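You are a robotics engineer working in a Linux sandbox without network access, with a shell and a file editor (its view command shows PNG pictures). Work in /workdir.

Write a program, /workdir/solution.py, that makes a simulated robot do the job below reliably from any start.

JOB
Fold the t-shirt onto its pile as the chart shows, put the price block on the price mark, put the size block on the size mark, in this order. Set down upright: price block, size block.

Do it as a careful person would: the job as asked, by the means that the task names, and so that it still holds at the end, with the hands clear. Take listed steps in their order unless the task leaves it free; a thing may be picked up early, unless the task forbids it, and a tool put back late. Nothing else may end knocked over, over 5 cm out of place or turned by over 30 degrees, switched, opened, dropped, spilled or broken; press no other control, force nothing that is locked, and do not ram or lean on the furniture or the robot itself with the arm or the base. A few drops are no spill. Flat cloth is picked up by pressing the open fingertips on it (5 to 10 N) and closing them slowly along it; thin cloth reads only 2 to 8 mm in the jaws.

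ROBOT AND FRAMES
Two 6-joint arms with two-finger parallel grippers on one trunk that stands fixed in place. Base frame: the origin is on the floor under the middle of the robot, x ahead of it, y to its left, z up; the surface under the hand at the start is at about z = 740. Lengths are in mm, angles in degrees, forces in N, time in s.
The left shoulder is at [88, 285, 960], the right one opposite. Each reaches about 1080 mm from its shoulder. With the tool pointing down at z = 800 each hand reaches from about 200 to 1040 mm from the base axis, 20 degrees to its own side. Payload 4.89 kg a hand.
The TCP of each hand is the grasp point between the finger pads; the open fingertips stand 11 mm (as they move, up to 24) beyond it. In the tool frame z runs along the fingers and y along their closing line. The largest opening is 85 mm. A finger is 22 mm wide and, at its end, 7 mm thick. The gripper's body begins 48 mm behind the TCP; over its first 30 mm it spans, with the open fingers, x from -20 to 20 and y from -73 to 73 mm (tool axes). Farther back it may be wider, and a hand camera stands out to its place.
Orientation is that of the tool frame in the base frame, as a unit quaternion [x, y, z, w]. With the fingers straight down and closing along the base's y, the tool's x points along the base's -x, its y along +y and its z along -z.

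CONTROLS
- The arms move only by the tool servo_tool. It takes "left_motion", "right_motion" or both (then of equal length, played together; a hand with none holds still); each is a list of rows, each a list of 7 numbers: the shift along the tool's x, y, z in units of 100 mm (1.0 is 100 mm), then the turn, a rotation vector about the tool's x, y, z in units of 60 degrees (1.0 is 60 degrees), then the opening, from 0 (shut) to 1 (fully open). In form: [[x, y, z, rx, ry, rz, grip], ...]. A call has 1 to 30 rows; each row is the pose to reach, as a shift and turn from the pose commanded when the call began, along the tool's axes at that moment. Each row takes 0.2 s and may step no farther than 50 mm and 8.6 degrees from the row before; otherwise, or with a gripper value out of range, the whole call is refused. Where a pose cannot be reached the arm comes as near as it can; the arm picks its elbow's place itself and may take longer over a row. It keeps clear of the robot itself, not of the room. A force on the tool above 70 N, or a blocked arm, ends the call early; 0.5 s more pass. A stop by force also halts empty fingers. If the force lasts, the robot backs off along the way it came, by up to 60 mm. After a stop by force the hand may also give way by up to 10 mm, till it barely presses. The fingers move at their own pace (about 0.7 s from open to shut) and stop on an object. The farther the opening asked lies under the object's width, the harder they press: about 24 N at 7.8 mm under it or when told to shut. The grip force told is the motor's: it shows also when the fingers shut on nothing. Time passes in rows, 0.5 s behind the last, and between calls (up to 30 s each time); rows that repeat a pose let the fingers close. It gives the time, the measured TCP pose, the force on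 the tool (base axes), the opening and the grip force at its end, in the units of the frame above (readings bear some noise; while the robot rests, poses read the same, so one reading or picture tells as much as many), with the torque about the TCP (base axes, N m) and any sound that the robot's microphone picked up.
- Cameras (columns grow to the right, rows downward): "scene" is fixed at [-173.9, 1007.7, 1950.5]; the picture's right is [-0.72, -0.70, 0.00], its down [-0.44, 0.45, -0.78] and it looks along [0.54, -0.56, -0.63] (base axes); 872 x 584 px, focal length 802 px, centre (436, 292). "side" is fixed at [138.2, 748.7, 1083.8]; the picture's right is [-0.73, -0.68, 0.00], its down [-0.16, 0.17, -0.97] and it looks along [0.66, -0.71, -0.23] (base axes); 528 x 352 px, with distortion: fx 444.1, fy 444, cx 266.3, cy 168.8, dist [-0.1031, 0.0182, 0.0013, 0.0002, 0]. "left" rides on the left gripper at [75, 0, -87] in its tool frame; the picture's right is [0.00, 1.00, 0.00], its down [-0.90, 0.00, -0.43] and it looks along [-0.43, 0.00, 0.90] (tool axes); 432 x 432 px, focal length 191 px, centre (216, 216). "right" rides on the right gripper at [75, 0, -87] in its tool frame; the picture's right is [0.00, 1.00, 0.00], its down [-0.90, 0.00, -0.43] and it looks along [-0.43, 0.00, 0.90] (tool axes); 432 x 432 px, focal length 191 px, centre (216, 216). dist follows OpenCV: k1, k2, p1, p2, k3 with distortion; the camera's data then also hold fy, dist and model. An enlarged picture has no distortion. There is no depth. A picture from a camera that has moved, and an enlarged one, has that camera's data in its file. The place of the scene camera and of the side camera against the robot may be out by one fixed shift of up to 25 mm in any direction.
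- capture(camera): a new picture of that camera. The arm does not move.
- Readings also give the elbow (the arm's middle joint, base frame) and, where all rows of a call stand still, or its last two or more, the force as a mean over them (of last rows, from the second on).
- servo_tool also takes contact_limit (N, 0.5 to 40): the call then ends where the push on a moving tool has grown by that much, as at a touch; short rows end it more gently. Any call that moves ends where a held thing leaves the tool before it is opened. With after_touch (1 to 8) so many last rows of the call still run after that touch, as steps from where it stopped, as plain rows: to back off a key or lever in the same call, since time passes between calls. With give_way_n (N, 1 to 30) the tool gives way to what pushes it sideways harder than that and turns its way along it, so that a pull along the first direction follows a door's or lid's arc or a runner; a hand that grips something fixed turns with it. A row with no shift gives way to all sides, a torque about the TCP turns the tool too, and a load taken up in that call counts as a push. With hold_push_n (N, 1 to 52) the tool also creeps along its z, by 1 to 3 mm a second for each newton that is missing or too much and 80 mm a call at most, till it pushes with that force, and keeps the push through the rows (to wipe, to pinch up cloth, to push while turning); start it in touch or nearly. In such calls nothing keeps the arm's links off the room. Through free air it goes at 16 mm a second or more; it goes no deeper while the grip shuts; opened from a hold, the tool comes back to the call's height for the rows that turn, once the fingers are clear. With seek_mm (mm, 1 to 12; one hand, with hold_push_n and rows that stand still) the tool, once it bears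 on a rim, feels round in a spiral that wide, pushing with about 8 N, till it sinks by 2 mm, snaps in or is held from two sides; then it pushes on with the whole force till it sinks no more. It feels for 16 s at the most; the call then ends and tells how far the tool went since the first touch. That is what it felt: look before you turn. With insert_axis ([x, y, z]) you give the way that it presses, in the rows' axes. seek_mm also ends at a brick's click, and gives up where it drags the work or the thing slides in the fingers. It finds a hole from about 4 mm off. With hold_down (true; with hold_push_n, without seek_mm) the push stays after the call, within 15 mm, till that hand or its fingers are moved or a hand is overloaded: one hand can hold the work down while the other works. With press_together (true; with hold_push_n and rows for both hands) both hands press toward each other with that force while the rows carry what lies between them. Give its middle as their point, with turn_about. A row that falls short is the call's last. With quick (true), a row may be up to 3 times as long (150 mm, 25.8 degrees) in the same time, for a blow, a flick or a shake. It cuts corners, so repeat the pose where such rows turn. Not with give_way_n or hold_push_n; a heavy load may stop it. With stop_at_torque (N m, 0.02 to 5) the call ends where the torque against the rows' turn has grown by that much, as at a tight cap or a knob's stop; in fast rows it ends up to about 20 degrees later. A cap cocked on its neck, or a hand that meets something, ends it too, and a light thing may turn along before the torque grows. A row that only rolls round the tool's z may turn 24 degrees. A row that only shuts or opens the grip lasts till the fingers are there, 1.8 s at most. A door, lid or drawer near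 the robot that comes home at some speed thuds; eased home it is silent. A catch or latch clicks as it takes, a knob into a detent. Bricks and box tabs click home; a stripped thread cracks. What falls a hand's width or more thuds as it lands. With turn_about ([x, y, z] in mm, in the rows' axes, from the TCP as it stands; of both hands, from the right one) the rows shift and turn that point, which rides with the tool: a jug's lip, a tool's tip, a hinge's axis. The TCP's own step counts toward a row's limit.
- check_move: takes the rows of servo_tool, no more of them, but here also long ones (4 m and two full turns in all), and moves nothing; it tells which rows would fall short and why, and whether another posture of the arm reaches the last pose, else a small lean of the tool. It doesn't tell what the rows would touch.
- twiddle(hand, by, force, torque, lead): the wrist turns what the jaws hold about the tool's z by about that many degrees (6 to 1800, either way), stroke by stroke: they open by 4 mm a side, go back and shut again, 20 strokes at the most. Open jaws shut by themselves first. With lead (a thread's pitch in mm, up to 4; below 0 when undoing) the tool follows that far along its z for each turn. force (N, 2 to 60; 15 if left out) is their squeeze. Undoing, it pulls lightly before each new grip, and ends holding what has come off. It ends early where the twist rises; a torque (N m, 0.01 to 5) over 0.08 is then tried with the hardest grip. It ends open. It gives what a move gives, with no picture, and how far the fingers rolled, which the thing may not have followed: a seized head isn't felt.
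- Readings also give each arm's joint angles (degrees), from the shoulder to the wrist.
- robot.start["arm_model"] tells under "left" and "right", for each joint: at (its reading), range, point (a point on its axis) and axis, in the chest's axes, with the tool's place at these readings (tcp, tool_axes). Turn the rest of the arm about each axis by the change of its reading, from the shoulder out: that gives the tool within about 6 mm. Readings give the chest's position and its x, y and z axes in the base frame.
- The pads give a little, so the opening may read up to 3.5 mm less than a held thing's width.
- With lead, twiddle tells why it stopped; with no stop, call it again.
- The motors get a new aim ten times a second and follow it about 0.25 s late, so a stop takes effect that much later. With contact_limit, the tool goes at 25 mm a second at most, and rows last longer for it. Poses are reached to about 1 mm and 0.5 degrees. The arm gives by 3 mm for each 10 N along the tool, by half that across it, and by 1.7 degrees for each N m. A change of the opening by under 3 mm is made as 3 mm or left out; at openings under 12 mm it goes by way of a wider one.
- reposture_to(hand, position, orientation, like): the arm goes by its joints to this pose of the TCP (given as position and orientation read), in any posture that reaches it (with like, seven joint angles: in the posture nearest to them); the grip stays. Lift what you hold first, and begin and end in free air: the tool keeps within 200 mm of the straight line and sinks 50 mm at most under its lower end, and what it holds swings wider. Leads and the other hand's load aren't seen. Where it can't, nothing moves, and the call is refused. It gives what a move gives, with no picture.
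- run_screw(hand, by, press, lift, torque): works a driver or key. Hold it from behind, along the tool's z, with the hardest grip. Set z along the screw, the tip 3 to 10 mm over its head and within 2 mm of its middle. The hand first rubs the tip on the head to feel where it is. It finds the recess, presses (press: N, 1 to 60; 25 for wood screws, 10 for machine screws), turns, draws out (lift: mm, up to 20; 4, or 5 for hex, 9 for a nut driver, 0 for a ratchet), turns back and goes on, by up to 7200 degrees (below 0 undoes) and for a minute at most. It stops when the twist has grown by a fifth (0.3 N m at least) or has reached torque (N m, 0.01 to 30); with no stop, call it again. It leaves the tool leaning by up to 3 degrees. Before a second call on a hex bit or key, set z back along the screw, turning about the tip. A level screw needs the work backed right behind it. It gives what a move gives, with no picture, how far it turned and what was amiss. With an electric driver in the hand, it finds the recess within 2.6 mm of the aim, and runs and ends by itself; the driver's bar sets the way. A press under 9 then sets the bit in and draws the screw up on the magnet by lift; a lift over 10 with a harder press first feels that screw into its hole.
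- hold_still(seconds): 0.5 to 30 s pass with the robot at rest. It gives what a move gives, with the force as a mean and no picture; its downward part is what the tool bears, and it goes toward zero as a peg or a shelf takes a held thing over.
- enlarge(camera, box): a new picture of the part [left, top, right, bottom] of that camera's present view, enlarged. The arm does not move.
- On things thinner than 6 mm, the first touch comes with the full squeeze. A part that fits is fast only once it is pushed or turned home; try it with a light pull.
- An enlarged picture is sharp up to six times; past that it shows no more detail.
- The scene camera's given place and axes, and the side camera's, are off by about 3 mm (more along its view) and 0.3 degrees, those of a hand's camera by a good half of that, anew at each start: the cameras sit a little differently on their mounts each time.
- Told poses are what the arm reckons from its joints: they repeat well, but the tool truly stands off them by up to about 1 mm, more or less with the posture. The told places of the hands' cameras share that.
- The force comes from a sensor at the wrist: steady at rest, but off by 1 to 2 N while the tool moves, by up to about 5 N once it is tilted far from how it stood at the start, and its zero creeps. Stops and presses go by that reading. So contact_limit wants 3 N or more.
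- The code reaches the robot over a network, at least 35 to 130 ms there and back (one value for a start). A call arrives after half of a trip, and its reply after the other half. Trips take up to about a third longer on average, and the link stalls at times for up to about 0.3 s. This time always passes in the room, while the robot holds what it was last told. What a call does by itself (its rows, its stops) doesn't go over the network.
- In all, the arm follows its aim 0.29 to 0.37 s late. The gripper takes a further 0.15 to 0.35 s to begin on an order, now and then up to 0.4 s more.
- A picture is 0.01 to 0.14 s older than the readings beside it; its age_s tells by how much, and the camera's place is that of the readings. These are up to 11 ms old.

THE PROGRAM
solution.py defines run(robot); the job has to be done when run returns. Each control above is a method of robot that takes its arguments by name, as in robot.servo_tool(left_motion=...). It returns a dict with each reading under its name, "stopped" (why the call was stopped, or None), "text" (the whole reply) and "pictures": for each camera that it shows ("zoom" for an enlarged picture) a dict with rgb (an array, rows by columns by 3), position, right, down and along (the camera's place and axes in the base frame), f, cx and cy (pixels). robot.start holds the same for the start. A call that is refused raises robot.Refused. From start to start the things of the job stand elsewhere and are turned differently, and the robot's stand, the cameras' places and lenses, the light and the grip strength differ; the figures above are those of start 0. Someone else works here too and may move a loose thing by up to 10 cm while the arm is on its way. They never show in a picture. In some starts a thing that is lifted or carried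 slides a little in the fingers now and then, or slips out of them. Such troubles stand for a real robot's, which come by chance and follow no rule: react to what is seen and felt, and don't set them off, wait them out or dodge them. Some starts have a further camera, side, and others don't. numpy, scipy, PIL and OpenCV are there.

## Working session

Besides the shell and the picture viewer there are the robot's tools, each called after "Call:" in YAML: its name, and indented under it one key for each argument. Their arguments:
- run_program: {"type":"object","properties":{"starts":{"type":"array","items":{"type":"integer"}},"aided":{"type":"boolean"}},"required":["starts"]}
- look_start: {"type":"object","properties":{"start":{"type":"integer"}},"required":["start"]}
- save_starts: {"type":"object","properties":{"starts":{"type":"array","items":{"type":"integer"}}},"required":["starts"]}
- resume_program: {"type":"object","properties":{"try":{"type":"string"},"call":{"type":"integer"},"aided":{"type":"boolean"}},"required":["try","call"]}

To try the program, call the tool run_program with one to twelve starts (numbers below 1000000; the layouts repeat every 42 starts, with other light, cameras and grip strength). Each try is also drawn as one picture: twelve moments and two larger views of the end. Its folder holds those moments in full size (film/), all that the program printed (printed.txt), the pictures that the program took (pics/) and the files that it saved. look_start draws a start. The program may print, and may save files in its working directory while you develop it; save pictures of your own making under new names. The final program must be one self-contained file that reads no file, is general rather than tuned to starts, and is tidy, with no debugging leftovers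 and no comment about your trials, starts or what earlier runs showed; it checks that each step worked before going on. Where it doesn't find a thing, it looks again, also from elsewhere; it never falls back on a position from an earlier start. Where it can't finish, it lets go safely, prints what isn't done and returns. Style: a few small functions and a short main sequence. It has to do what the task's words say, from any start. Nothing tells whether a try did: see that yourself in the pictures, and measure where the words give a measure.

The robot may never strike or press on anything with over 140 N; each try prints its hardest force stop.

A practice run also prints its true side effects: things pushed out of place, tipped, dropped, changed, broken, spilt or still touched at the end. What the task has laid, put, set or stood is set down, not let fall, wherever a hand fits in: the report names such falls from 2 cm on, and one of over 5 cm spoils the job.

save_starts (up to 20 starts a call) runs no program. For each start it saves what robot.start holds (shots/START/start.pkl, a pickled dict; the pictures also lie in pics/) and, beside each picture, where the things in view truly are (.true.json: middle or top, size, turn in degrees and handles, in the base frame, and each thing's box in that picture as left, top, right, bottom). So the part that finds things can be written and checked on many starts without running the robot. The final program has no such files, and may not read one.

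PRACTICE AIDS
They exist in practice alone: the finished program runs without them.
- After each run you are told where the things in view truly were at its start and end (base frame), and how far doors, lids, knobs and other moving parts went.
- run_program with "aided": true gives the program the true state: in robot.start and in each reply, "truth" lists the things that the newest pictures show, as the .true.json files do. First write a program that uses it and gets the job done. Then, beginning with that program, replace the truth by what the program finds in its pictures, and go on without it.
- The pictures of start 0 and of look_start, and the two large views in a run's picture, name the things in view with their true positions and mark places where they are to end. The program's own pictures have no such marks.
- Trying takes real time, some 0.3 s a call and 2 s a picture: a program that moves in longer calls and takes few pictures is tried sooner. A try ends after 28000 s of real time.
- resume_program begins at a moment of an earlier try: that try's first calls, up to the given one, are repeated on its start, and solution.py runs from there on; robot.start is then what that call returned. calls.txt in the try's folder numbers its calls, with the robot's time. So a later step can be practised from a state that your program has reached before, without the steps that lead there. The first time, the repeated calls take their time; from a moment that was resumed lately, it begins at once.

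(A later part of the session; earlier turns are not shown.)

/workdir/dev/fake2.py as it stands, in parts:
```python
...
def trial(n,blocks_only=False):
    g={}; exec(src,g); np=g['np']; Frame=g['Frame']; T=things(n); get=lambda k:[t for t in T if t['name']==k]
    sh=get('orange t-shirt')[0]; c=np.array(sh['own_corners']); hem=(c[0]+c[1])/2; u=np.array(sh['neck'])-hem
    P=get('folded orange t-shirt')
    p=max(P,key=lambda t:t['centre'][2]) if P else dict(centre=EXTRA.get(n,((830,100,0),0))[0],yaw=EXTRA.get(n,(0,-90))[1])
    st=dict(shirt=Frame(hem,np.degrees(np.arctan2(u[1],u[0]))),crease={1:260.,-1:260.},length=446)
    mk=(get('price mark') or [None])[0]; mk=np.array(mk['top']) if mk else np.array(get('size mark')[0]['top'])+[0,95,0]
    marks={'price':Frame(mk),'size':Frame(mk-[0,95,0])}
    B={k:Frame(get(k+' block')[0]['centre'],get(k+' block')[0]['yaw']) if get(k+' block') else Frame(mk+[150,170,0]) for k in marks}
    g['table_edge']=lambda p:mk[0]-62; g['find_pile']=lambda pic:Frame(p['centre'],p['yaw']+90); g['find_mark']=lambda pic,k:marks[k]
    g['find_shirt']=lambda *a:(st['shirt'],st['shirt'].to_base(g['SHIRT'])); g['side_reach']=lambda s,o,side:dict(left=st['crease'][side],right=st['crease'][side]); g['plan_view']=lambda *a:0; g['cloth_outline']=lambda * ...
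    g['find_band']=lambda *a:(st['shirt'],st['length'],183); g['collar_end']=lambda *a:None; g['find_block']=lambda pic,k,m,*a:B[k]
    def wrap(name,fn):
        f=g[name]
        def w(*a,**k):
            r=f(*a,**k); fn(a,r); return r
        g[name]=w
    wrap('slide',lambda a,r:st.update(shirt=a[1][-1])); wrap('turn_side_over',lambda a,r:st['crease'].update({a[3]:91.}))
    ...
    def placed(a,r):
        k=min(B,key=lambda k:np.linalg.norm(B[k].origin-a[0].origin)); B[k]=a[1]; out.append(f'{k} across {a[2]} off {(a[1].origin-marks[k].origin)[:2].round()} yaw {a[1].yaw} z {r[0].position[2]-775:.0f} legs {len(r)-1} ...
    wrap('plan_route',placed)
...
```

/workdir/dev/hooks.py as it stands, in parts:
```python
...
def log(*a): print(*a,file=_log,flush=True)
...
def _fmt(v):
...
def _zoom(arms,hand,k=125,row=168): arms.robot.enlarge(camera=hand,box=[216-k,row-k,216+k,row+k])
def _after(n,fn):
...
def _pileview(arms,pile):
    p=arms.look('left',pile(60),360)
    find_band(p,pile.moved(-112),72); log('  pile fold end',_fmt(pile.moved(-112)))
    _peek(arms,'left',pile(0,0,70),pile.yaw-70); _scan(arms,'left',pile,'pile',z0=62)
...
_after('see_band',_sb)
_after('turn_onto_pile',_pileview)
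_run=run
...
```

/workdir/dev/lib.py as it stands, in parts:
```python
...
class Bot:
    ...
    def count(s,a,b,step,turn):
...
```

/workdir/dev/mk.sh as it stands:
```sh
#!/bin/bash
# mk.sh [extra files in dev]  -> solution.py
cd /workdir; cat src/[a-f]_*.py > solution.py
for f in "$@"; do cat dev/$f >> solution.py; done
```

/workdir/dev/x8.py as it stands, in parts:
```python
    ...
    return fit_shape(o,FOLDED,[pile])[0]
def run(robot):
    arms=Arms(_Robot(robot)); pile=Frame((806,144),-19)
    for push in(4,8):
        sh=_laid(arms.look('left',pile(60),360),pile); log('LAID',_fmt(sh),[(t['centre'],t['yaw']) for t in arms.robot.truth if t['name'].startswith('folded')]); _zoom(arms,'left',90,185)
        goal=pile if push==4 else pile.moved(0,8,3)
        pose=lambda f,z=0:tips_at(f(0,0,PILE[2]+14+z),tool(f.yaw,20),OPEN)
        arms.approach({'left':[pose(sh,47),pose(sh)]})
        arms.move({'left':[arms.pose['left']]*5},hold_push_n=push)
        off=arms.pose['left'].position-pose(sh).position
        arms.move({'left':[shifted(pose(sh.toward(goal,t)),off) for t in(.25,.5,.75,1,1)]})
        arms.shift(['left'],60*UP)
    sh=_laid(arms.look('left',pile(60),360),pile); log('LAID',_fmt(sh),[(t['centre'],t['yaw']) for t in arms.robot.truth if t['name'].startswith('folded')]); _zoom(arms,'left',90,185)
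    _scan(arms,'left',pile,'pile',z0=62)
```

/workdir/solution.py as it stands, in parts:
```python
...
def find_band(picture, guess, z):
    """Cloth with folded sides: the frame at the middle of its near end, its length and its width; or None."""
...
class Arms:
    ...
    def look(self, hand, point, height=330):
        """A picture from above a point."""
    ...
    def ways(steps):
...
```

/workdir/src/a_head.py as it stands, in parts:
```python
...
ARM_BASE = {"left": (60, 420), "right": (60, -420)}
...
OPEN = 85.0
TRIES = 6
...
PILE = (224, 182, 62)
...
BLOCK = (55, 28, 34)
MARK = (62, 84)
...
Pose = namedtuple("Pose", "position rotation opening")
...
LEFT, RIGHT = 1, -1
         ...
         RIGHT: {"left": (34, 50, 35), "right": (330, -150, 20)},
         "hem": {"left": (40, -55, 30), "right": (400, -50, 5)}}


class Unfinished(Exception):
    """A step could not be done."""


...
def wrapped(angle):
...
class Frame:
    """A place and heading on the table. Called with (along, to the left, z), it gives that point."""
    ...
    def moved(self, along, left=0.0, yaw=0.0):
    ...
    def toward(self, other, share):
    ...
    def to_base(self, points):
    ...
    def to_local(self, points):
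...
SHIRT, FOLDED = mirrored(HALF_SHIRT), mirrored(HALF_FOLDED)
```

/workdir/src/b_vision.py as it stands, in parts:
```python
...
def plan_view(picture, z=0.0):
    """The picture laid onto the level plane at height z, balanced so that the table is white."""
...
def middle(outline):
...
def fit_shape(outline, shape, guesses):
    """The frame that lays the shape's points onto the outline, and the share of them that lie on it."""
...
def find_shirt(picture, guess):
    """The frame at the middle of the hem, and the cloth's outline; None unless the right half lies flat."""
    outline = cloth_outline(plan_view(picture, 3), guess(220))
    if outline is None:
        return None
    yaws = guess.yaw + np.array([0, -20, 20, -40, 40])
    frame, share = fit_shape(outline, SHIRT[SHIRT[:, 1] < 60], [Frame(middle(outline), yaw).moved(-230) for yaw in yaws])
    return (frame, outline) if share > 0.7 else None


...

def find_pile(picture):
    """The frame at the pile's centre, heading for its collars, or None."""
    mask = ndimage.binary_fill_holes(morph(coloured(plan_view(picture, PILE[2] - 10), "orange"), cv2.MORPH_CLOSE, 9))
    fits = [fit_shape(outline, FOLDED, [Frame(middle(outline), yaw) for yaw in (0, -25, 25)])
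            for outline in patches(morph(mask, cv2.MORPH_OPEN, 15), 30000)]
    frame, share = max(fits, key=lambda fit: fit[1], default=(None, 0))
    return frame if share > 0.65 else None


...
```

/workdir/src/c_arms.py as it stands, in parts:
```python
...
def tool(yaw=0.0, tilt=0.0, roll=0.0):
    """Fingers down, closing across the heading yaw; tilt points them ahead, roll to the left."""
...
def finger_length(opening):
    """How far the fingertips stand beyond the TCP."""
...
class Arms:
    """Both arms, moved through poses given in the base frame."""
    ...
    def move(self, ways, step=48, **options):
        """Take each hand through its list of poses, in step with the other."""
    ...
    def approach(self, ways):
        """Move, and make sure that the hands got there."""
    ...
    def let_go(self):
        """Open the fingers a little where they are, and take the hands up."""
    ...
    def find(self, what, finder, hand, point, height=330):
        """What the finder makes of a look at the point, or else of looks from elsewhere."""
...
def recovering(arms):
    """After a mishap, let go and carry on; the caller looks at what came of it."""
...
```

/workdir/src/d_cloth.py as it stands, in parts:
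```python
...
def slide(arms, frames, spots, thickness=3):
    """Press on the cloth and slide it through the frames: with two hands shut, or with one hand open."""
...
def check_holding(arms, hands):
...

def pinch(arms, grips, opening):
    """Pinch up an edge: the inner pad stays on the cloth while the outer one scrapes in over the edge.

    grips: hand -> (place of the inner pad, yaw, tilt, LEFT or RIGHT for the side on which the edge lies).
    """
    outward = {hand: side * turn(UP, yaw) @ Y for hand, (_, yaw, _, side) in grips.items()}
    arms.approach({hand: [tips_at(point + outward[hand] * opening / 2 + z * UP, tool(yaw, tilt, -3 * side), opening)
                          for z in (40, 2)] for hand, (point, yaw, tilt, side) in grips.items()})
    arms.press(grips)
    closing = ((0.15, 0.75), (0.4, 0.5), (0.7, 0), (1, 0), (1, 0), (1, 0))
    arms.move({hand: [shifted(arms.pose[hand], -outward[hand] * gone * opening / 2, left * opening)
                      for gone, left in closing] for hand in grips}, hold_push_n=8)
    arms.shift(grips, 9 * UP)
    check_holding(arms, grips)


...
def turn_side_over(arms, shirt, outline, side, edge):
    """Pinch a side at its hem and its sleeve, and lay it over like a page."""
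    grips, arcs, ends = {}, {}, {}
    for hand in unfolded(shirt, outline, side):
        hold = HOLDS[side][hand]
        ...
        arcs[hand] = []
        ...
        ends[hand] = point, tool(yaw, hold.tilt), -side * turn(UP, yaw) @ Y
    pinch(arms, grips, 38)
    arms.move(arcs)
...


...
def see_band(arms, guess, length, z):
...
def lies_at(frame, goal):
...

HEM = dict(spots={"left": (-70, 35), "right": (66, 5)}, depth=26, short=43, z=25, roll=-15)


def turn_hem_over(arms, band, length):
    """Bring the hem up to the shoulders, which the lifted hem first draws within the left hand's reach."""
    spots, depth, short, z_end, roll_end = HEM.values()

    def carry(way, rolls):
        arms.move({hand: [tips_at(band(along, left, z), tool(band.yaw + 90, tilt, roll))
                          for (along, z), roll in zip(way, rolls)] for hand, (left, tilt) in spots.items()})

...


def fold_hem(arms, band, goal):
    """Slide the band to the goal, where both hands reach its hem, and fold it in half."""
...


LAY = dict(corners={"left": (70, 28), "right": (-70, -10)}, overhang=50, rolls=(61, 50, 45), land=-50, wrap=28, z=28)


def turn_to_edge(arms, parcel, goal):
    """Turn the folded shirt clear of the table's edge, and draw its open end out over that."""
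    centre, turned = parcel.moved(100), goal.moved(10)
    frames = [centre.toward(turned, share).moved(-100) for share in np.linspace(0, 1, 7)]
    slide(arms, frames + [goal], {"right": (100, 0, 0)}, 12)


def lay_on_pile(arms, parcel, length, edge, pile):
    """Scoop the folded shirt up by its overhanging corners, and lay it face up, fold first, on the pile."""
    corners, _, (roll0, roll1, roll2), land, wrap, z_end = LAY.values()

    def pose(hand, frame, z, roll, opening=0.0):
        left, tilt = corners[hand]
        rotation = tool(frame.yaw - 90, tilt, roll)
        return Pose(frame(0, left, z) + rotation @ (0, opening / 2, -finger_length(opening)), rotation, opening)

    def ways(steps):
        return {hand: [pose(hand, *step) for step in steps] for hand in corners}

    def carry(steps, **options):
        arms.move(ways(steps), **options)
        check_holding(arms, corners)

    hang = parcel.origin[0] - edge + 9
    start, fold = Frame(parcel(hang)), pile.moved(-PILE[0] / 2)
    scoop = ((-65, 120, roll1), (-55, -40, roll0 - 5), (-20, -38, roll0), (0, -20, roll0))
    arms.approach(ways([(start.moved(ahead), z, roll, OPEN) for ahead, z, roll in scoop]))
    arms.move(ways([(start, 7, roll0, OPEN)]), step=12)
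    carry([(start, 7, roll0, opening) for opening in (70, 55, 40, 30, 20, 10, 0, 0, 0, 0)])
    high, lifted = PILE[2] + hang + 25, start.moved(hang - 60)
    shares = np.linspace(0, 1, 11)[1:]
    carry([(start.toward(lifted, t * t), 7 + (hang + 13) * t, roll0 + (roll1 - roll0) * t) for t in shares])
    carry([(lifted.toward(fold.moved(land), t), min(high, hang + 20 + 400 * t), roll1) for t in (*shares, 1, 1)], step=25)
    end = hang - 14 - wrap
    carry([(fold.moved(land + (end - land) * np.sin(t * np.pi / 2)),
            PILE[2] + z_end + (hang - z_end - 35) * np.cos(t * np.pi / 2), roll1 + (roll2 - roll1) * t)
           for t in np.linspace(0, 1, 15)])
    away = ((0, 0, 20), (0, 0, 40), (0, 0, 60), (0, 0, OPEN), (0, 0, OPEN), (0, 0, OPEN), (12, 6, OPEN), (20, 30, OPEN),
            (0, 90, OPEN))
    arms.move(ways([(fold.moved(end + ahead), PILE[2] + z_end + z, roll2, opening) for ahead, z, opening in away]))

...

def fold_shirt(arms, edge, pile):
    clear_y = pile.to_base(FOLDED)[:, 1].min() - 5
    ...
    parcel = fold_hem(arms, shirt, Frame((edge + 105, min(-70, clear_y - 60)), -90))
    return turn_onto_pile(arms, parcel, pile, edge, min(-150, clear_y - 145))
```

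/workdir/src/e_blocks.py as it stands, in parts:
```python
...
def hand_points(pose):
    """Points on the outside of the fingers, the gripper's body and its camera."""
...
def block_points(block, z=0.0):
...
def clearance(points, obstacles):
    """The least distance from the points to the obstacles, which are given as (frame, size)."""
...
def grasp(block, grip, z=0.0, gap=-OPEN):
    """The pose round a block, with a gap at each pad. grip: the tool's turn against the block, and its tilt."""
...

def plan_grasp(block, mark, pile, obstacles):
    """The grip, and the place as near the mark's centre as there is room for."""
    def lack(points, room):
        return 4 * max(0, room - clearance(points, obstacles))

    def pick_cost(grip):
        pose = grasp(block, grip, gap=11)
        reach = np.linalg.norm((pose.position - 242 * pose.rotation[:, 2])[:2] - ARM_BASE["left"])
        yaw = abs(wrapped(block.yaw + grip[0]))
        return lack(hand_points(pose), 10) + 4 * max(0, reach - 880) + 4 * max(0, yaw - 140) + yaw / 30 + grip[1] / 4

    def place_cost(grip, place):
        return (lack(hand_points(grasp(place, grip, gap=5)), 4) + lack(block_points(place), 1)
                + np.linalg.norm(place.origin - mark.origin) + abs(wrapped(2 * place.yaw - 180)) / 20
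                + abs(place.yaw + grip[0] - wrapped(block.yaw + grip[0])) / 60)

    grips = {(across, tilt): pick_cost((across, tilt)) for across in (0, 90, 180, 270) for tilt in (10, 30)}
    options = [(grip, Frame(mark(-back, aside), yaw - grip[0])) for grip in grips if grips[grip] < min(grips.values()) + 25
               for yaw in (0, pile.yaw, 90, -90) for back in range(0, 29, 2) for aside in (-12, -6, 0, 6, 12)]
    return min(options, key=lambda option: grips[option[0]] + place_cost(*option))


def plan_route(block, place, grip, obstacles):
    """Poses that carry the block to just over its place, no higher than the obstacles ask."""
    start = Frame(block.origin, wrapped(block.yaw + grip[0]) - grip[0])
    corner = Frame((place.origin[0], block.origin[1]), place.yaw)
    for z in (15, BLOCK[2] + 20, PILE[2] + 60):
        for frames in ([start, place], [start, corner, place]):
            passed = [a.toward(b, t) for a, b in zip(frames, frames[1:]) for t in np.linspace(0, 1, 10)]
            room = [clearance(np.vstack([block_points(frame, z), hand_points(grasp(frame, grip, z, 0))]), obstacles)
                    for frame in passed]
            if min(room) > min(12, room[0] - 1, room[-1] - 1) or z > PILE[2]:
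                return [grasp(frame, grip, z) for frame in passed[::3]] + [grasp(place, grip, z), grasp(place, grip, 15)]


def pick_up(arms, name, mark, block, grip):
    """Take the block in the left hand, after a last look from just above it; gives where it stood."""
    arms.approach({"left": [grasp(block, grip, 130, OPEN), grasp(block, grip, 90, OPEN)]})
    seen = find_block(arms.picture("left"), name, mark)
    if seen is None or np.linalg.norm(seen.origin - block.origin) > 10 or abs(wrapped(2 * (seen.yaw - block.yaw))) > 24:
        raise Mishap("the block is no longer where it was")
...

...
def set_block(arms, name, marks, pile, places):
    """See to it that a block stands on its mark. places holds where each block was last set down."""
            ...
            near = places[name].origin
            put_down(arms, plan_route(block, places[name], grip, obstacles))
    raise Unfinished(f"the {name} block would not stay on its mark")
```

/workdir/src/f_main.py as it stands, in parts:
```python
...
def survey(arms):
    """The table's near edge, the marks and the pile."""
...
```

```bash
cd /workdir; cp -r src src_old2; python3 - <<'EOF'
import re
def sub(f,a,b):
    s=open(f).read(); assert s.count(a)==1,(f,a,s.count(a)); open(f,'w').write(s.replace(a,b))
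def cut(f,a,b,new):
    s=open(f).read(); i=s.index(a); j=s.index(b,i) if b else len(s); open(f,'w').write(s[:i]+new+s[j:])
A,B,C,D,E,F=[f'src/{n}.py' for n in 'a_head b_vision c_arms d_cloth e_blocks f_main'.split()]
sub(A,'''         "hem": {"left": (40, -55, 30), "right": (400, -50, 5)}}
''','''         "hem": {"left": (40, -55, 30), "right": (400, -50, 5)}}
# Where the hands take the hem, and the folded shirt's open end, as (to the left, tilt).
HEM_GRIPS = {"left": (-70, 35), "right": (66, 5)}
END_GRIPS = {"left": (70, 28), "right": (-70, -10)}
OVERHANG = 50
''')
sub(B,'''    frame, share = fit_shape(outline, SHIRT[SHIRT[:, 1] < 60], [Frame(middle(outline), yaw).moved(-230) for yaw in yaws])
''','''    guesses = [Frame(middle(outline), yaw).moved(-230) for yaw in yaws]
    frame, share = fit_shape(outline, SHIRT[SHIRT[:, 1] < 60], guesses)
''')
sub(B,'def find_pile(picture):','def find_pile(picture, z=PILE[2] - 10):')
sub(B,'plan_view(picture, PILE[2] - 10), "orange")','plan_view(picture, z), "orange")')
cut(D,'HEM = dict','def turn_hem_over','')
sub(D,'''    spots, depth, short, z_end, roll_end = HEM.values()
''','''    depth, short, z_end, roll_end = 26, 43, 25, -15
''')
s=open(D).read(); i=s.index('def turn_hem_over'); j=s.index('def fold_hem'); open(D,'w').write(s[:i]+s[i:j].replace('spots.items()','HEM_GRIPS.items()')+s[j:])
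sub(D,'''    pinch(arms, {hand: (band(depth, left), band.yaw + 90, tilt, LEFT) for hand, (left, tilt) in HEM_GRIPS.items()}, 38)
''','''    pinch(arms, {hand: (band(depth, left), band.yaw + 90, tilt, LEFT) for hand, (left, tilt) in HEM_GRIPS.items()})
''')
sub(D,'def pinch(arms, grips, opening):','def pinch(arms, grips, opening=38):')
sub(D,'pinch(arms, grips, 38)','pinch(arms, grips)')
cut(D,'LAY = dict','def fold_shirt','''def turn_to_edge(arms, parcel, goal):
    """Turn the folded shirt clear of the table's edge, and draw its open end out over that."""
    goal = goal.moved(100, yaw=-2).moved(-100)  # the cloth lags a little behind the turning hand
    centre, turned = parcel.moved(100), goal.moved(10)
    frames = [centre.toward(turned, share).moved(-100) for share in np.linspace(0, 1, 7)]
    slide(arms, frames + [goal], {"right": (100, 0, 0)}, 12)


def at_corners(steps):
    """Each hand's poses at its corner of the open end. A step is the lower pad's frame and z, roll, opening."""
    def pose(left, tilt, frame, z, roll, opening=0.0):
        rotation = tool(frame.yaw - 90, tilt, roll)
        return Pose(frame(0, left, z) + rotation @ (0, opening / 2, -finger_length(opening)), rotation, opening)

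    return {hand: [pose(*grip, *step) for step in steps] for hand, grip in END_GRIPS.items()}


def scoop_up(arms, start):
    """Bring the lower pads up under the overhanging end, and close the upper ones on it."""
    under = ((-65, 120, 50), (-55, -38, 58), (-25, -39, 61), (0, -39, 61))
    arms.approach(at_corners([(start.moved(ahead), z, roll, OPEN) for ahead, z, roll in under]))
    arms.move(at_corners([(start, 9, 61, OPEN)]), step=12)
    arms.move(at_corners([(start, 9, 61, opening) for opening in (70, 55, 40, 30, 20, 10, 0, 0, 0, 0)]))
    check_holding(arms, END_GRIPS)


def lay_on_pile(arms, start, hang, pile):
    """Lift the shirt till it hangs, and lay it face up, fold first, over the pile's near edge."""
    def carry(steps, **options):
        arms.move(at_corners(steps), **options)
        check_holding(arms, END_GRIPS)

    lifted, fold, high = start.moved(hang - 60), pile.moved(-PILE[0] / 2), PILE[2] + hang + 25
    before, end, z_end = -50, hang - 42, PILE[2] + 28
    shares = np.linspace(0, 1, 11)[1:]
    carry([(start.toward(lifted, t * t), 9 + (hang + 11) * t, 61 - 11 * t) for t in shares])
    carry([(lifted.toward(fold.moved(before), t), min(high, hang + 20 + 400 * t), 50) for t in (*shares, 1, 1)], step=25)
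    carry([(fold.moved(before + (end - before) * np.sin(t * np.pi / 2)), z_end + (hang - 63) * np.cos(t * np.pi / 2),
            50 - 5 * t) for t in np.linspace(0, 1, 15)])
    opened = [(fold.moved(end), z_end, 45, opening) for opening in (20, 40, 60, OPEN, OPEN, OPEN)]
    away = [(fold.moved(end + ahead), z_end + z, 45, OPEN) for ahead, z in ((12, 6), (20, 30), (0, 90))]
    arms.move(at_corners(opened + away))


def turn_onto_pile(arms, parcel, pile, edge, goal_y):
    """Turn the folded shirt over onto the pile; gives the pile's frame."""
    parcel, length, _ = see_band(arms, parcel, PILE[0], 14)
    goal = Frame((edge + length - OVERHANG, goal_y), -180)
    for _ in range(TRIES):
        with recovering(arms):
            if lies_at(parcel, goal):
                pile = arms.find("the pile", find_pile, "left", pile(40))
                hang = parcel.origin[0] - edge + 8 + 70 * abs(parcel.axes[1, 0])
                start = parcel.moved(hang, yaw=180)
                scoop_up(arms, start)
                lay_on_pile(arms, start, hang, pile)
                return pile
            turn_to_edge(arms, parcel, goal)
        parcel = see_band(arms, goal, PILE[0], 14)[0]
    raise Unfinished("the folded shirt could not be picked up")


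def check_square(arms, pile):
    laid = arms.find("the folded shirt", lambda picture: find_pile(picture, PILE[2] + 20), "left", pile(60), 360)
    miss = np.linalg.norm(laid.to_base(FOLDED) - pile.to_base(FOLDED), axis=1).max()
    if miss > 28:
        raise Unfinished(f"the shirt lies {miss:.0f} mm off the pile")


''')
sub(D,'''    return turn_onto_pile(arms, parcel, pile, edge, min(-150, clear_y - 145))
''','''    pile = turn_onto_pile(arms, parcel, pile, edge, min(-150, clear_y - 145))
    check_square(arms, pile)
    return pile
''')
cut(E,'def plan_grasp','def pick_up','''def plan_grasp(block, mark, pile, obstacles):
    """The grip, and the place as near the mark's centre as there is room for."""
    def lack(points, room):
        return 4 * max(0, room - clearance(points, obstacles))

    def pick_cost(grip):
        pose = grasp(block, grip, gap=11)
        reach = np.linalg.norm((pose.position - 242 * pose.rotation[:, 2])[:2] - ARM_BASE["left"])
        yaw = abs(wrapped(block.yaw + grip[0]))
        return lack(hand_points(pose), 10) + 4 * max(0, reach - 880) + 4 * max(0, yaw - 140) + yaw / 30 + grip[1] / 4

    def place_cost(place):
        points = block_points(place)
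        beyond = max(0, (abs(mark.to_local(points)) - np.divide(MARK, 2)).max())
        askew = abs(wrapped(2 * place.yaw - 180)) / 20
        return lack(points, 0) + np.linalg.norm(place.origin - mark.origin) + beyond / 2 + askew

    def hand_cost(grip, place):
        yaw = place.yaw + grip[0]
        return (lack(hand_points(grasp(place, grip, gap=5)), 4) + 4 * max(0, abs(yaw) - 115)
                + abs(yaw - wrapped(block.yaw + grip[0])) / 60)

    grips = {(across, tilt): pick_cost((across, tilt)) for across in (0, 90, 180, 270) for tilt in (10, 20, 30)}
    places = [Frame(mark(ahead, left), yaw) for yaw in (0, 90, pile.yaw, pile.yaw + 90)
              for ahead in range(-28, 9, 2) for left in range(-24, 25, 3)]
    options = [(grip, Frame(place.origin, wrapped(place.yaw + flip + grip[0]) - grip[0]))
               for place in sorted(places, key=place_cost)[:100] for flip in (0, 180)
               for grip in grips if grips[grip] < min(grips.values()) + 25]
    return min(options, key=lambda option: grips[option[0]] + place_cost(option[1]) + hand_cost(*option))


def plan_route(block, place, grip, obstacles):
    """Poses that carry the block round the pile to just over its place, no higher than the obstacles ask."""
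    def room(frame, z):
        return clearance(np.vstack([block_points(frame, z), hand_points(grasp(frame, grip, z, 0))]), obstacles)

    def height(frame):
        wanted = min(8, *(room(end, low) - 1 + np.linalg.norm(frame.origin - end.origin) / 20 for end in (start, place)))
        return next((z for z in (low, BLOCK[2] + 10) if room(frame, z) > wanted), PILE[2] + 50)

    def route(*vias):
        stops = [start, *vias, place]
        frames = [a.toward(b, t) for a, b in zip(stops, stops[1:])
                  for t in np.linspace(0, 1, 2 + int(np.linalg.norm(b.origin - a.origin) / 15))]
        return frames, ndimage.maximum_filter1d([height(frame) for frame in frames], 3)

    start, low = Frame(block.origin, wrapped(block.yaw + grip[0]) - grip[0]), 15
    routes = [route()] + [route(Frame((place.origin[0] - back, block.origin[1] + aside), place.yaw),
                                Frame(place.origin + (-back, 30, 0), place.yaw))
                          for back in (0, 12, 24) for aside in (0, 50)]
    frames, heights = min(routes, key=lambda route: np.sum(route[1] ** 2))
    return [grasp(frame, grip, z) for frame, z in zip([start, *frames, place], [low, *heights, low])]


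''')
cut(F,'def run(robot)',None,'''def run(robot):
    arms, places = Arms(robot), {}
    to_do = ["t-shirt", "price block", "size block"]
    try:
        edge, marks, pile = survey(arms)
        pile = fold_shirt(arms, edge, pile)
        to_do.remove("t-shirt")
        for name in ("price", "size"):
            set_block(arms, name, marks, pile, places)
            to_do.remove(f"{name} block")
        to_do.append("price block")
        set_block(arms, "price", marks, pile, places)
    except (Unfinished, robot.Refused) as trouble:
        print(f"Not done: {', '.join(to_do)} ({trouble})")
        arms.let_go()
''')
EOF
sed -i "s/g\['find_pile'\]=lambda pic:/g['find_pile']=lambda pic,*a:/; s/z {r\[0\].position\[2\]-775:.0f} legs {len(r)-1}/z {[round(p.position[2]-r[0].position[2]+15) for p in r].count(44)}x44 max {max(round(p.position[2]-r[0].position[2]+15) for p in r)} n {len(r)} minx {min(p.position[0] for p in r)-f.edge:.0f}/" dev/fake2.py
cd dev; time python3 fake2.py -b $(seq 0 25) | sed 's/time.*edge//'
```

```text
start 0  587.0 | price across (270, 10) off [0. 0.] yaw -270.0 z 0x44 max 15 n 17 minx 57 | size across (270, 10) off [0. 0.] yaw -270.0 z 13x44 max 44 n 34 minx 45
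start 1  587.0 | price across (270, 10) off [0. 0.] yaw -270.0 z 0x44 max 15 n 12 minx 57 | size across (180, 10) off [0. 0.] yaw -90.0 z 10x44 max 44 n 31 minx 60
start 2  587.0 | price across (90, 10) off [0. 0.] yaw -90.0 z 0x44 max 15 n 9 minx 57 | size across (0, 10) off [0. 0.] yaw 90.0 z 7x44 max 44 n 23 minx 60
start 3  587.0 | price across (180, 10) off [0. 0.] yaw -270.0 z 5x44 max 44 n 25 minx 60 | size across (0, 10) off [0. 0.] yaw 90.0 z 10x44 max 44 n 21 minx 60
start 4  637.0 | price across (0, 10) off [0. 0.] yaw 90.0 z 0x44 max 15 n 8 minx 54 | size across (0, 10) off [0. 0.] yaw -90.0 z 10x44 max 44 n 30 minx 60
start 5  587.0 | price across (270, 10) off [0. 0.] yaw -289.0 z 11x44 max 44 n 36 minx 57 | size across (90, 10) off [0. 0.] yaw -90.0 z 12x44 max 44 n 15 minx 28
start 6  587.0 | price across (180, 10) off [0. 0.] yaw -90.0 z 0x44 max 15 n 10 minx 60 | size across (270, 10) off [0. 0.] yaw -270.0 z 13x44 max 44 n 30 minx 57
start 7  587.0 | price across (0, 10) off [0. 0.] yaw -90.0 z 7x44 max 44 n 34 minx 60 | size across (0, 10) off [0. 0.] yaw -90.0 z 10x44 max 44 n 20 minx 60
start 8  587.0 | price across (0, 10) off [0. 0.] yaw -64.0 z 0x44 max 15 n 15 minx 58 | size across (90, 10) off [0. 0.] yaw -90.0 z 11x44 max 44 n 38 minx 33
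start 9  587.0 | price across (0, 10) off [0. 0.] yaw -90.0 z 0x44 max 15 n 8 minx 52 | size across (90, 10) off [0. 0.] yaw -90.0 z 13x44 max 44 n 30 minx 57
start 10  587.0 | price across (270, 10) off [-12.   0.] yaw -273.0 z 0x44 max 15 n 17 minx 45 | size across (270, 10) off [-16.   3.] yaw -270.0 z 10x44 max 44 n 39 minx 17
start 11  637.0 | price across (270, 10) off [0. 0.] yaw -353.0 z 0x44 max 15 n 18 minx 60 | size across (270, 10) off [-16.  -9.] yaw -263.0 z 8x44 max 44 n 23 minx 17
start 12  587.0 | price across (90, 10) off [0. 0.] yaw -90.0 z 0x44 max 15 n 22 minx 57 | size across (90, 10) off [0. 0.] yaw -90.0 z 13x44 max 44 n 39 minx 57
start 13  587.0 | price across (180, 30) off [0. 0.] yaw -270.0 z 9x44 max 44 n 31 minx 60 | size across (180, 10) off [0. 0.] yaw -90.0 z 10x44 max 44 n 21 minx 60
start 14  587.0 | price across (270, 10) off [0. 0.] yaw -270.0 z 0x44 max 15 n 23 minx 57 | size across (270, 10) off [-4.  0.] yaw -276.0 z 10x44 max 44 n 41 minx 29
start 15  637.0 | price across (270, 10) off [-4.  0.] yaw -270.0 z 0x44 max 15 n 14 minx 53 | size across (270, 10) off [0. 0.] yaw -270.0 z 13x44 max 44 n 41 minx 33
start 16  637.0 | price across (90, 10) off [0. 0.] yaw -90.0 z 8x44 max 44 n 38 minx 45 | size across (270, 10) off [0. 0.] yaw -270.0 z 13x44 max 44 n 31 minx 45
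start 17  587.0 | price across (270, 10) off [-4. 18.] yaw -338.0 z 0x44 max 15 n 14 minx 52 | size across (270, 10) off [0. 0.] yaw -248.0 z 1x44 max 112 n 36 minx 33
start 18  587.0 | price across (90, 10) off [-6.  0.] yaw -90.0 z 8x44 max 44 n 28 minx 39 | size across (90, 10) off [-6.  0.] yaw -90.0 z 11x44 max 44 n 27 minx 39
start 19  637.0 | price across (90, 10) off [-18.   0.] yaw -90.0 z 0x44 max 15 n 22 minx 27 | size across (270, 10) off [-18.   0.] yaw -270.0 z 11x44 max 44 n 40 minx 27
start 20  587.0 | price across (0, 20) off [-6.  0.] yaw -90.0 z 0x44 max 15 n 19 minx 54 | size across (180, 10) off [-2.  0.] yaw -268.0 z 10x44 max 44 n 35 minx 58
start 21  587.0 | price across (90, 10) off [0. 0.] yaw -104.0 z 10x44 max 44 n 26 minx 45 | size across (270, 10) off [-20.   9.] yaw -284.0 z 0x44 max 15 n 30 minx 13
start 22  587.0 | price across (90, 10) off [0. 0.] yaw -90.0 z 0x44 max 15 n 18 minx 57 | size across (90, 10) off [0. 0.] yaw -90.0 z 13x44 max 44 n 35 minx 57
start 23  587.0 | price across (180, 10) off [0. 0.] yaw -270.0 z 0x44 max 15 n 10 minx 59 | size across (90, 10) off [0. 0.] yaw -90.0 z 13x44 max 44 n 31 minx 57
start 24  587.0 | price across (90, 10) off [0. 0.] yaw -90.0 z 0x44 max 15 n 9 minx 55 | size across (0, 10) off [0. 0.] yaw -90.0 z 10x44 max 44 n 36 minx 60
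start 25  587.0 | price across (90, 10) off [0. 0.] yaw -90.0 z 0x44 max 15 n 15 minx 53 | size across (270, 10) off [0. 0.] yaw -270.0 z 13x44 max 44 n 25 minx 57
real	0m37.933s
user	0m37.940s
sys	0m0.116s
```

```bash
cd /workdir; cat > dev/ed.py <<'EOF'
def sub(f,a,b):
    s=open(f).read(); assert s.count(a)==1,(f,a,s.count(a)); open(f,'w').write(s.replace(a,b))
def cut(f,a,b,new):
    s=open(f).read(); i=s.index(a); j=s.index(b,i) if b else len(s); open(f,'w').write(s[:i]+new+s[j:])
A,B,C,D,E,F=[f'/workdir/src/{n}.py' for n in 'a_head b_vision c_arms d_cloth e_blocks f_main'.split()]
EOF
cd dev; python3 - <<'EOF'
from ed import *
cut(E,'def plan_route','def pick_up','''def plan_route(block, place, grip, obstacles, mark):
    """Poses that carry the block to just over its place: low, round the pile and back from the table's edge."""
    def room(frame, z):
        return clearance(np.vstack([block_points(frame, z), hand_points(grasp(frame, grip, z, 0))]), obstacles)

    def height(frame):
        near_ends = [room(end, low) - 1 + np.linalg.norm(frame.origin - end.origin) / 20 for end in (start, place)]
        return next((z for z in (low, BLOCK[2] + 10) if room(frame, z) > min(8, *near_ends)), PILE[2] + 50)

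    def route(stops):
        frames = [a.toward(b, t) for a, b in zip(stops, stops[1:])
                  for t in np.linspace(0, 1, 2 + int(np.linalg.norm(b.origin - a.origin) / 15))]
        return list(zip(frames, ndimage.maximum_filter1d([height(frame) for frame in frames], 3)))

    def risk(steps):
        return sum(z ** 2 + 5 * max(0, mark.origin[0] - 20 - frame.origin[0]) ** 2 for frame, z in steps)

    start, low = Frame(block.origin, wrapped(block.yaw + grip[0]) - grip[0]), 15
    detours = [[Frame((mark.origin[0] - back, y), place.yaw) for y in (block.origin[1] + aside, place.origin[1] + last)]
               for back in (0, 15, 30, 42) for aside in (0, 50) for last in (0, 30)]
    steps = min((route([start, *detour, place]) for detour in [[]] + detours), key=risk)
    return [grasp(frame, grip, z) for frame, z in [(start, low), *steps, (place, low)]]


''')
sub(E,'plan_route(block, places[name], grip, obstacles))','plan_route(block, places[name], grip, obstacles, marks[name]))')
EOF
time python3 fake2.py -b $(seq 0 25) | sed 's/time.*edge//; s/across//g'
```

```text
start 0  587.0 | price  (270, 10) off [0. 0.] yaw -270.0 z 0x44 max 15 n 17 minx 57 | size  (270, 10) off [0. 0.] yaw -270.0 z 12x44 max 44 n 35 minx 42
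start 1  587.0 | price  (270, 10) off [0. 0.] yaw -270.0 z 0x44 max 15 n 12 minx 57 | size  (180, 10) off [0. 0.] yaw -90.0 z 10x44 max 44 n 31 minx 60
start 2  587.0 | price  (90, 10) off [0. 0.] yaw -90.0 z 0x44 max 15 n 9 minx 57 | size  (0, 10) off [0. 0.] yaw 90.0 z 7x44 max 44 n 23 minx 60
start 3  587.0 | price  (180, 10) off [0. 0.] yaw -270.0 z 5x44 max 44 n 25 minx 60 | size  (0, 10) off [0. 0.] yaw 90.0 z 10x44 max 44 n 21 minx 60
start 4  637.0 | price  (0, 10) off [0. 0.] yaw 90.0 z 0x44 max 15 n 8 minx 54 | size  (0, 10) off [0. 0.] yaw -90.0 z 10x44 max 44 n 30 minx 60
start 5  587.0 | price  (270, 10) off [0. 0.] yaw -289.0 z 10x44 max 44 n 36 minx 57 | size  (90, 10) off [0. 0.] yaw -90.0 z 12x44 max 44 n 15 minx 28
start 6  587.0 | price  (180, 10) off [0. 0.] yaw -90.0 z 0x44 max 15 n 10 minx 60 | size  (270, 10) off [0. 0.] yaw -270.0 z 12x44 max 44 n 30 minx 57
start 7  587.0 | price  (0, 10) off [0. 0.] yaw -90.0 z 7x44 max 44 n 34 minx 60 | size  (0, 10) off [0. 0.] yaw -90.0 z 10x44 max 44 n 20 minx 60
start 8  587.0 | price  (0, 10) off [0. 0.] yaw -64.0 z 0x44 max 15 n 15 minx 58 | size  (90, 10) off [0. 0.] yaw -90.0 z 12x44 max 44 n 38 minx 42
start 9  587.0 | price  (0, 10) off [0. 0.] yaw -90.0 z 0x44 max 15 n 8 minx 52 | size  (90, 10) off [0. 0.] yaw -90.0 z 12x44 max 44 n 30 minx 57
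start 10  587.0 | price  (270, 10) off [-12.   0.] yaw -273.0 z 0x44 max 15 n 17 minx 42 | size  (270, 10) off [-16.   3.] yaw -270.0 z 11x44 max 44 n 38 minx 27
start 11  637.0 | price  (270, 10) off [0. 0.] yaw -353.0 z 0x44 max 15 n 18 minx 60 | size  (270, 10) off [-16.  -9.] yaw -263.0 z 7x44 max 44 n 23 minx 15
start 12  587.0 | price  (90, 10) off [0. 0.] yaw -90.0 z 0x44 max 15 n 22 minx 57 | size  (90, 10) off [0. 0.] yaw -90.0 z 12x44 max 44 n 39 minx 57
start 13  587.0 | price  (180, 30) off [0. 0.] yaw -270.0 z 9x44 max 44 n 31 minx 60 | size  (180, 10) off [0. 0.] yaw -90.0 z 10x44 max 44 n 21 minx 60
start 14  587.0 | price  (270, 10) off [0. 0.] yaw -270.0 z 0x44 max 15 n 23 minx 57 | size  (270, 10) off [-4.  0.] yaw -276.0 z 11x44 max 44 n 37 minx 42
start 15  637.0 | price  (270, 10) off [-4.  0.] yaw -270.0 z 0x44 max 15 n 14 minx 53 | size  (270, 10) off [0. 0.] yaw -270.0 z 12x44 max 44 n 41 minx 42
start 16  637.0 | price  (90, 10) off [0. 0.] yaw -90.0 z 8x44 max 44 n 38 minx 42 | size  (270, 10) off [0. 0.] yaw -270.0 z 12x44 max 44 n 32 minx 42
start 17  587.0 | price  (270, 10) off [-4. 18.] yaw -338.0 z 0x44 max 15 n 14 minx 52 | size  (270, 10) off [0. 0.] yaw -248.0 z 2x44 max 112 n 38 minx 15
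start 18  587.0 | price  (90, 10) off [-6.  0.] yaw -90.0 z 8x44 max 44 n 28 minx 42 | size  (90, 10) off [-6.  0.] yaw -90.0 z 11x44 max 44 n 27 minx 42
start 19  637.0 | price  (90, 10) off [-18.   0.] yaw -90.0 z 0x44 max 15 n 22 minx 27 | size  (270, 10) off [-18.   0.] yaw -270.0 z 11x44 max 44 n 40 minx 27
start 20  587.0 | price  (0, 20) off [-6.  0.] yaw -90.0 z 0x44 max 15 n 20 minx 45 | size  (180, 10) off [-2.  0.] yaw -268.0 z 10x44 max 44 n 35 minx 45
start 21  587.0 | price  (90, 10) off [0. 0.] yaw -104.0 z 10x44 max 44 n 30 minx 57 | size  (270, 10) off [-20.   9.] yaw -284.0 z 12x44 max 44 n 28 minx 37
start 22  587.0 | price  (90, 10) off [0. 0.] yaw -90.0 z 0x44 max 15 n 18 minx 57 | size  (90, 10) off [0. 0.] yaw -90.0 z 12x44 max 44 n 35 minx 57
start 23  587.0 | price  (180, 10) off [0. 0.] yaw -270.0 z 0x44 max 15 n 10 minx 59 | size  (90, 10) off [0. 0.] yaw -90.0 z 12x44 max 44 n 31 minx 57
start 24  587.0 | price  (90, 10) off [0. 0.] yaw -90.0 z 0x44 max 15 n 9 minx 55 | size  (0, 10) off [0. 0.] yaw -90.0 z 10x44 max 44 n 36 minx 60
start 25  587.0 | price  (90, 10) off [0. 0.] yaw -90.0 z 0x44 max 15 n 15 minx 53 | size  (270, 10) off [0. 0.] yaw -270.0 z 12x44 max 44 n 25 minx 57
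real	0m45.862s
user	0m45.956s
sys	0m0.076s
```

```bash
cd /workdir/dev; python3 - <<'EOF'
from ed import *
sub(E,'''    detours = [[Frame((mark.origin[0] - back, y), place.yaw) for y in (block.origin[1] + aside, place.origin[1] + last)]
''','''    square = 90 * round(place.yaw / 90)
    detours = [[Frame((mark.origin[0] - back, y), square) for y in (block.origin[1] + aside, place.origin[1] + last)]
''')
EOF
python3 fake2.py -b 10 11 17 19 21 8 5 | sed 's/time.*edge//; s/across//g'; LIM=32 python3 fake2.py 0 4 13 17 21 19 25 | sed 's/|.*//'
cat > x6.py <<'EOF'
_move=Arms.move
def _move2(s,ways,step=48,**o):
    names=[_sys._getframe(i).f_code.co_name for i in(1,2)]
    _move(s,ways,step,**o)
    if names[0]=='scoop_up' and len(ways['left'])==1:
        _zoom(s,'left',110,230); _zoom(s,'right',110,230)
Arms.move=_move2
EOF
python3 - <<'EOF'
from ed import *
sub('hooks.py',"_after('turn_onto_pile',_pileview)","_cs=check_square\ndef check_square(arms,pile):\n    try: _cs(arms,pile)\n    finally: _pileview(arms,pile)")
sub('hooks.py',"""    p=arms.look('left',pile(60),360)
    find_band(p,pile.moved(-112),72); log('  pile fold end',_fmt(pile.moved(-112)))""","""    log('  pile fold end',_fmt(pile.moved(-112)))""")
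EOF
./mk.sh hooks.py x6.py; python3 -c "import ast;ast.parse(open('/workdir/solution.py').read())"
```

```text
start 10  587.0 | price  (270, 10) off [-12.   0.] yaw -273.0 z 0x44 max 15 n 17 minx 42 | size  (270, 10) off [-16.   3.] yaw -270.0 z 11x44 max 44 n 38 minx 27
start 11  637.0 | price  (270, 10) off [0. 0.] yaw -353.0 z 0x44 max 15 n 18 minx 60 | size  (270, 10) off [-16.  -9.] yaw -263.0 z 10x44 max 44 n 28 minx 27
start 17  587.0 | price  (270, 10) off [-4. 18.] yaw -338.0 z 0x44 max 15 n 14 minx 52 | size  (270, 10) off [0. 0.] yaw -248.0 z 9x44 max 44 n 38 minx 15
start 19  637.0 | price  (90, 10) off [-18.   0.] yaw -90.0 z 0x44 max 15 n 22 minx 27 | size  (270, 10) off [-18.   0.] yaw -270.0 z 11x44 max 44 n 40 minx 27
start 21  587.0 | price  (90, 10) off [0. 0.] yaw -104.0 z 10x44 max 44 n 31 minx 42 | size  (270, 10) off [-20.   9.] yaw -284.0 z 9x44 max 44 n 29 minx 27
start 8  587.0 | price  (0, 10) off [0. 0.] yaw -64.0 z 0x44 max 15 n 15 minx 58 | size  (90, 10) off [0. 0.] yaw -90.0 z 12x44 max 44 n 38 minx 42
start 5  587.0 | price  (270, 10) off [0. 0.] yaw -289.0 z 11x44 max 44 n 36 minx 57 | size  (90, 10) off [0. 0.] yaw -90.0 z 12x44 max 44 n 15 minx 28
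start 0 time 183 calls 108 pile [790.0, 176.0] 11.0 edge 587.0 
start 4 time 184 calls 108 pile [880.0, 131.0] 4.0 edge 637.0 
start 13 time 187 calls 108 pile (848, 90) -22 edge 587.0 
start 17 time 185 calls 108 pile [766.0, 144.0] 22.0 edge 587.0 
start 21 time 189 calls 109 pile [763.0, 127.0] -14.0 edge 587.0 
start 19 time 188 calls 108 pile [805.0, 109.0] 0.0 edge 637.0 
start 25 time 177 calls 107 pile [796.0, 1.0] 3.0 edge 587.0 
```

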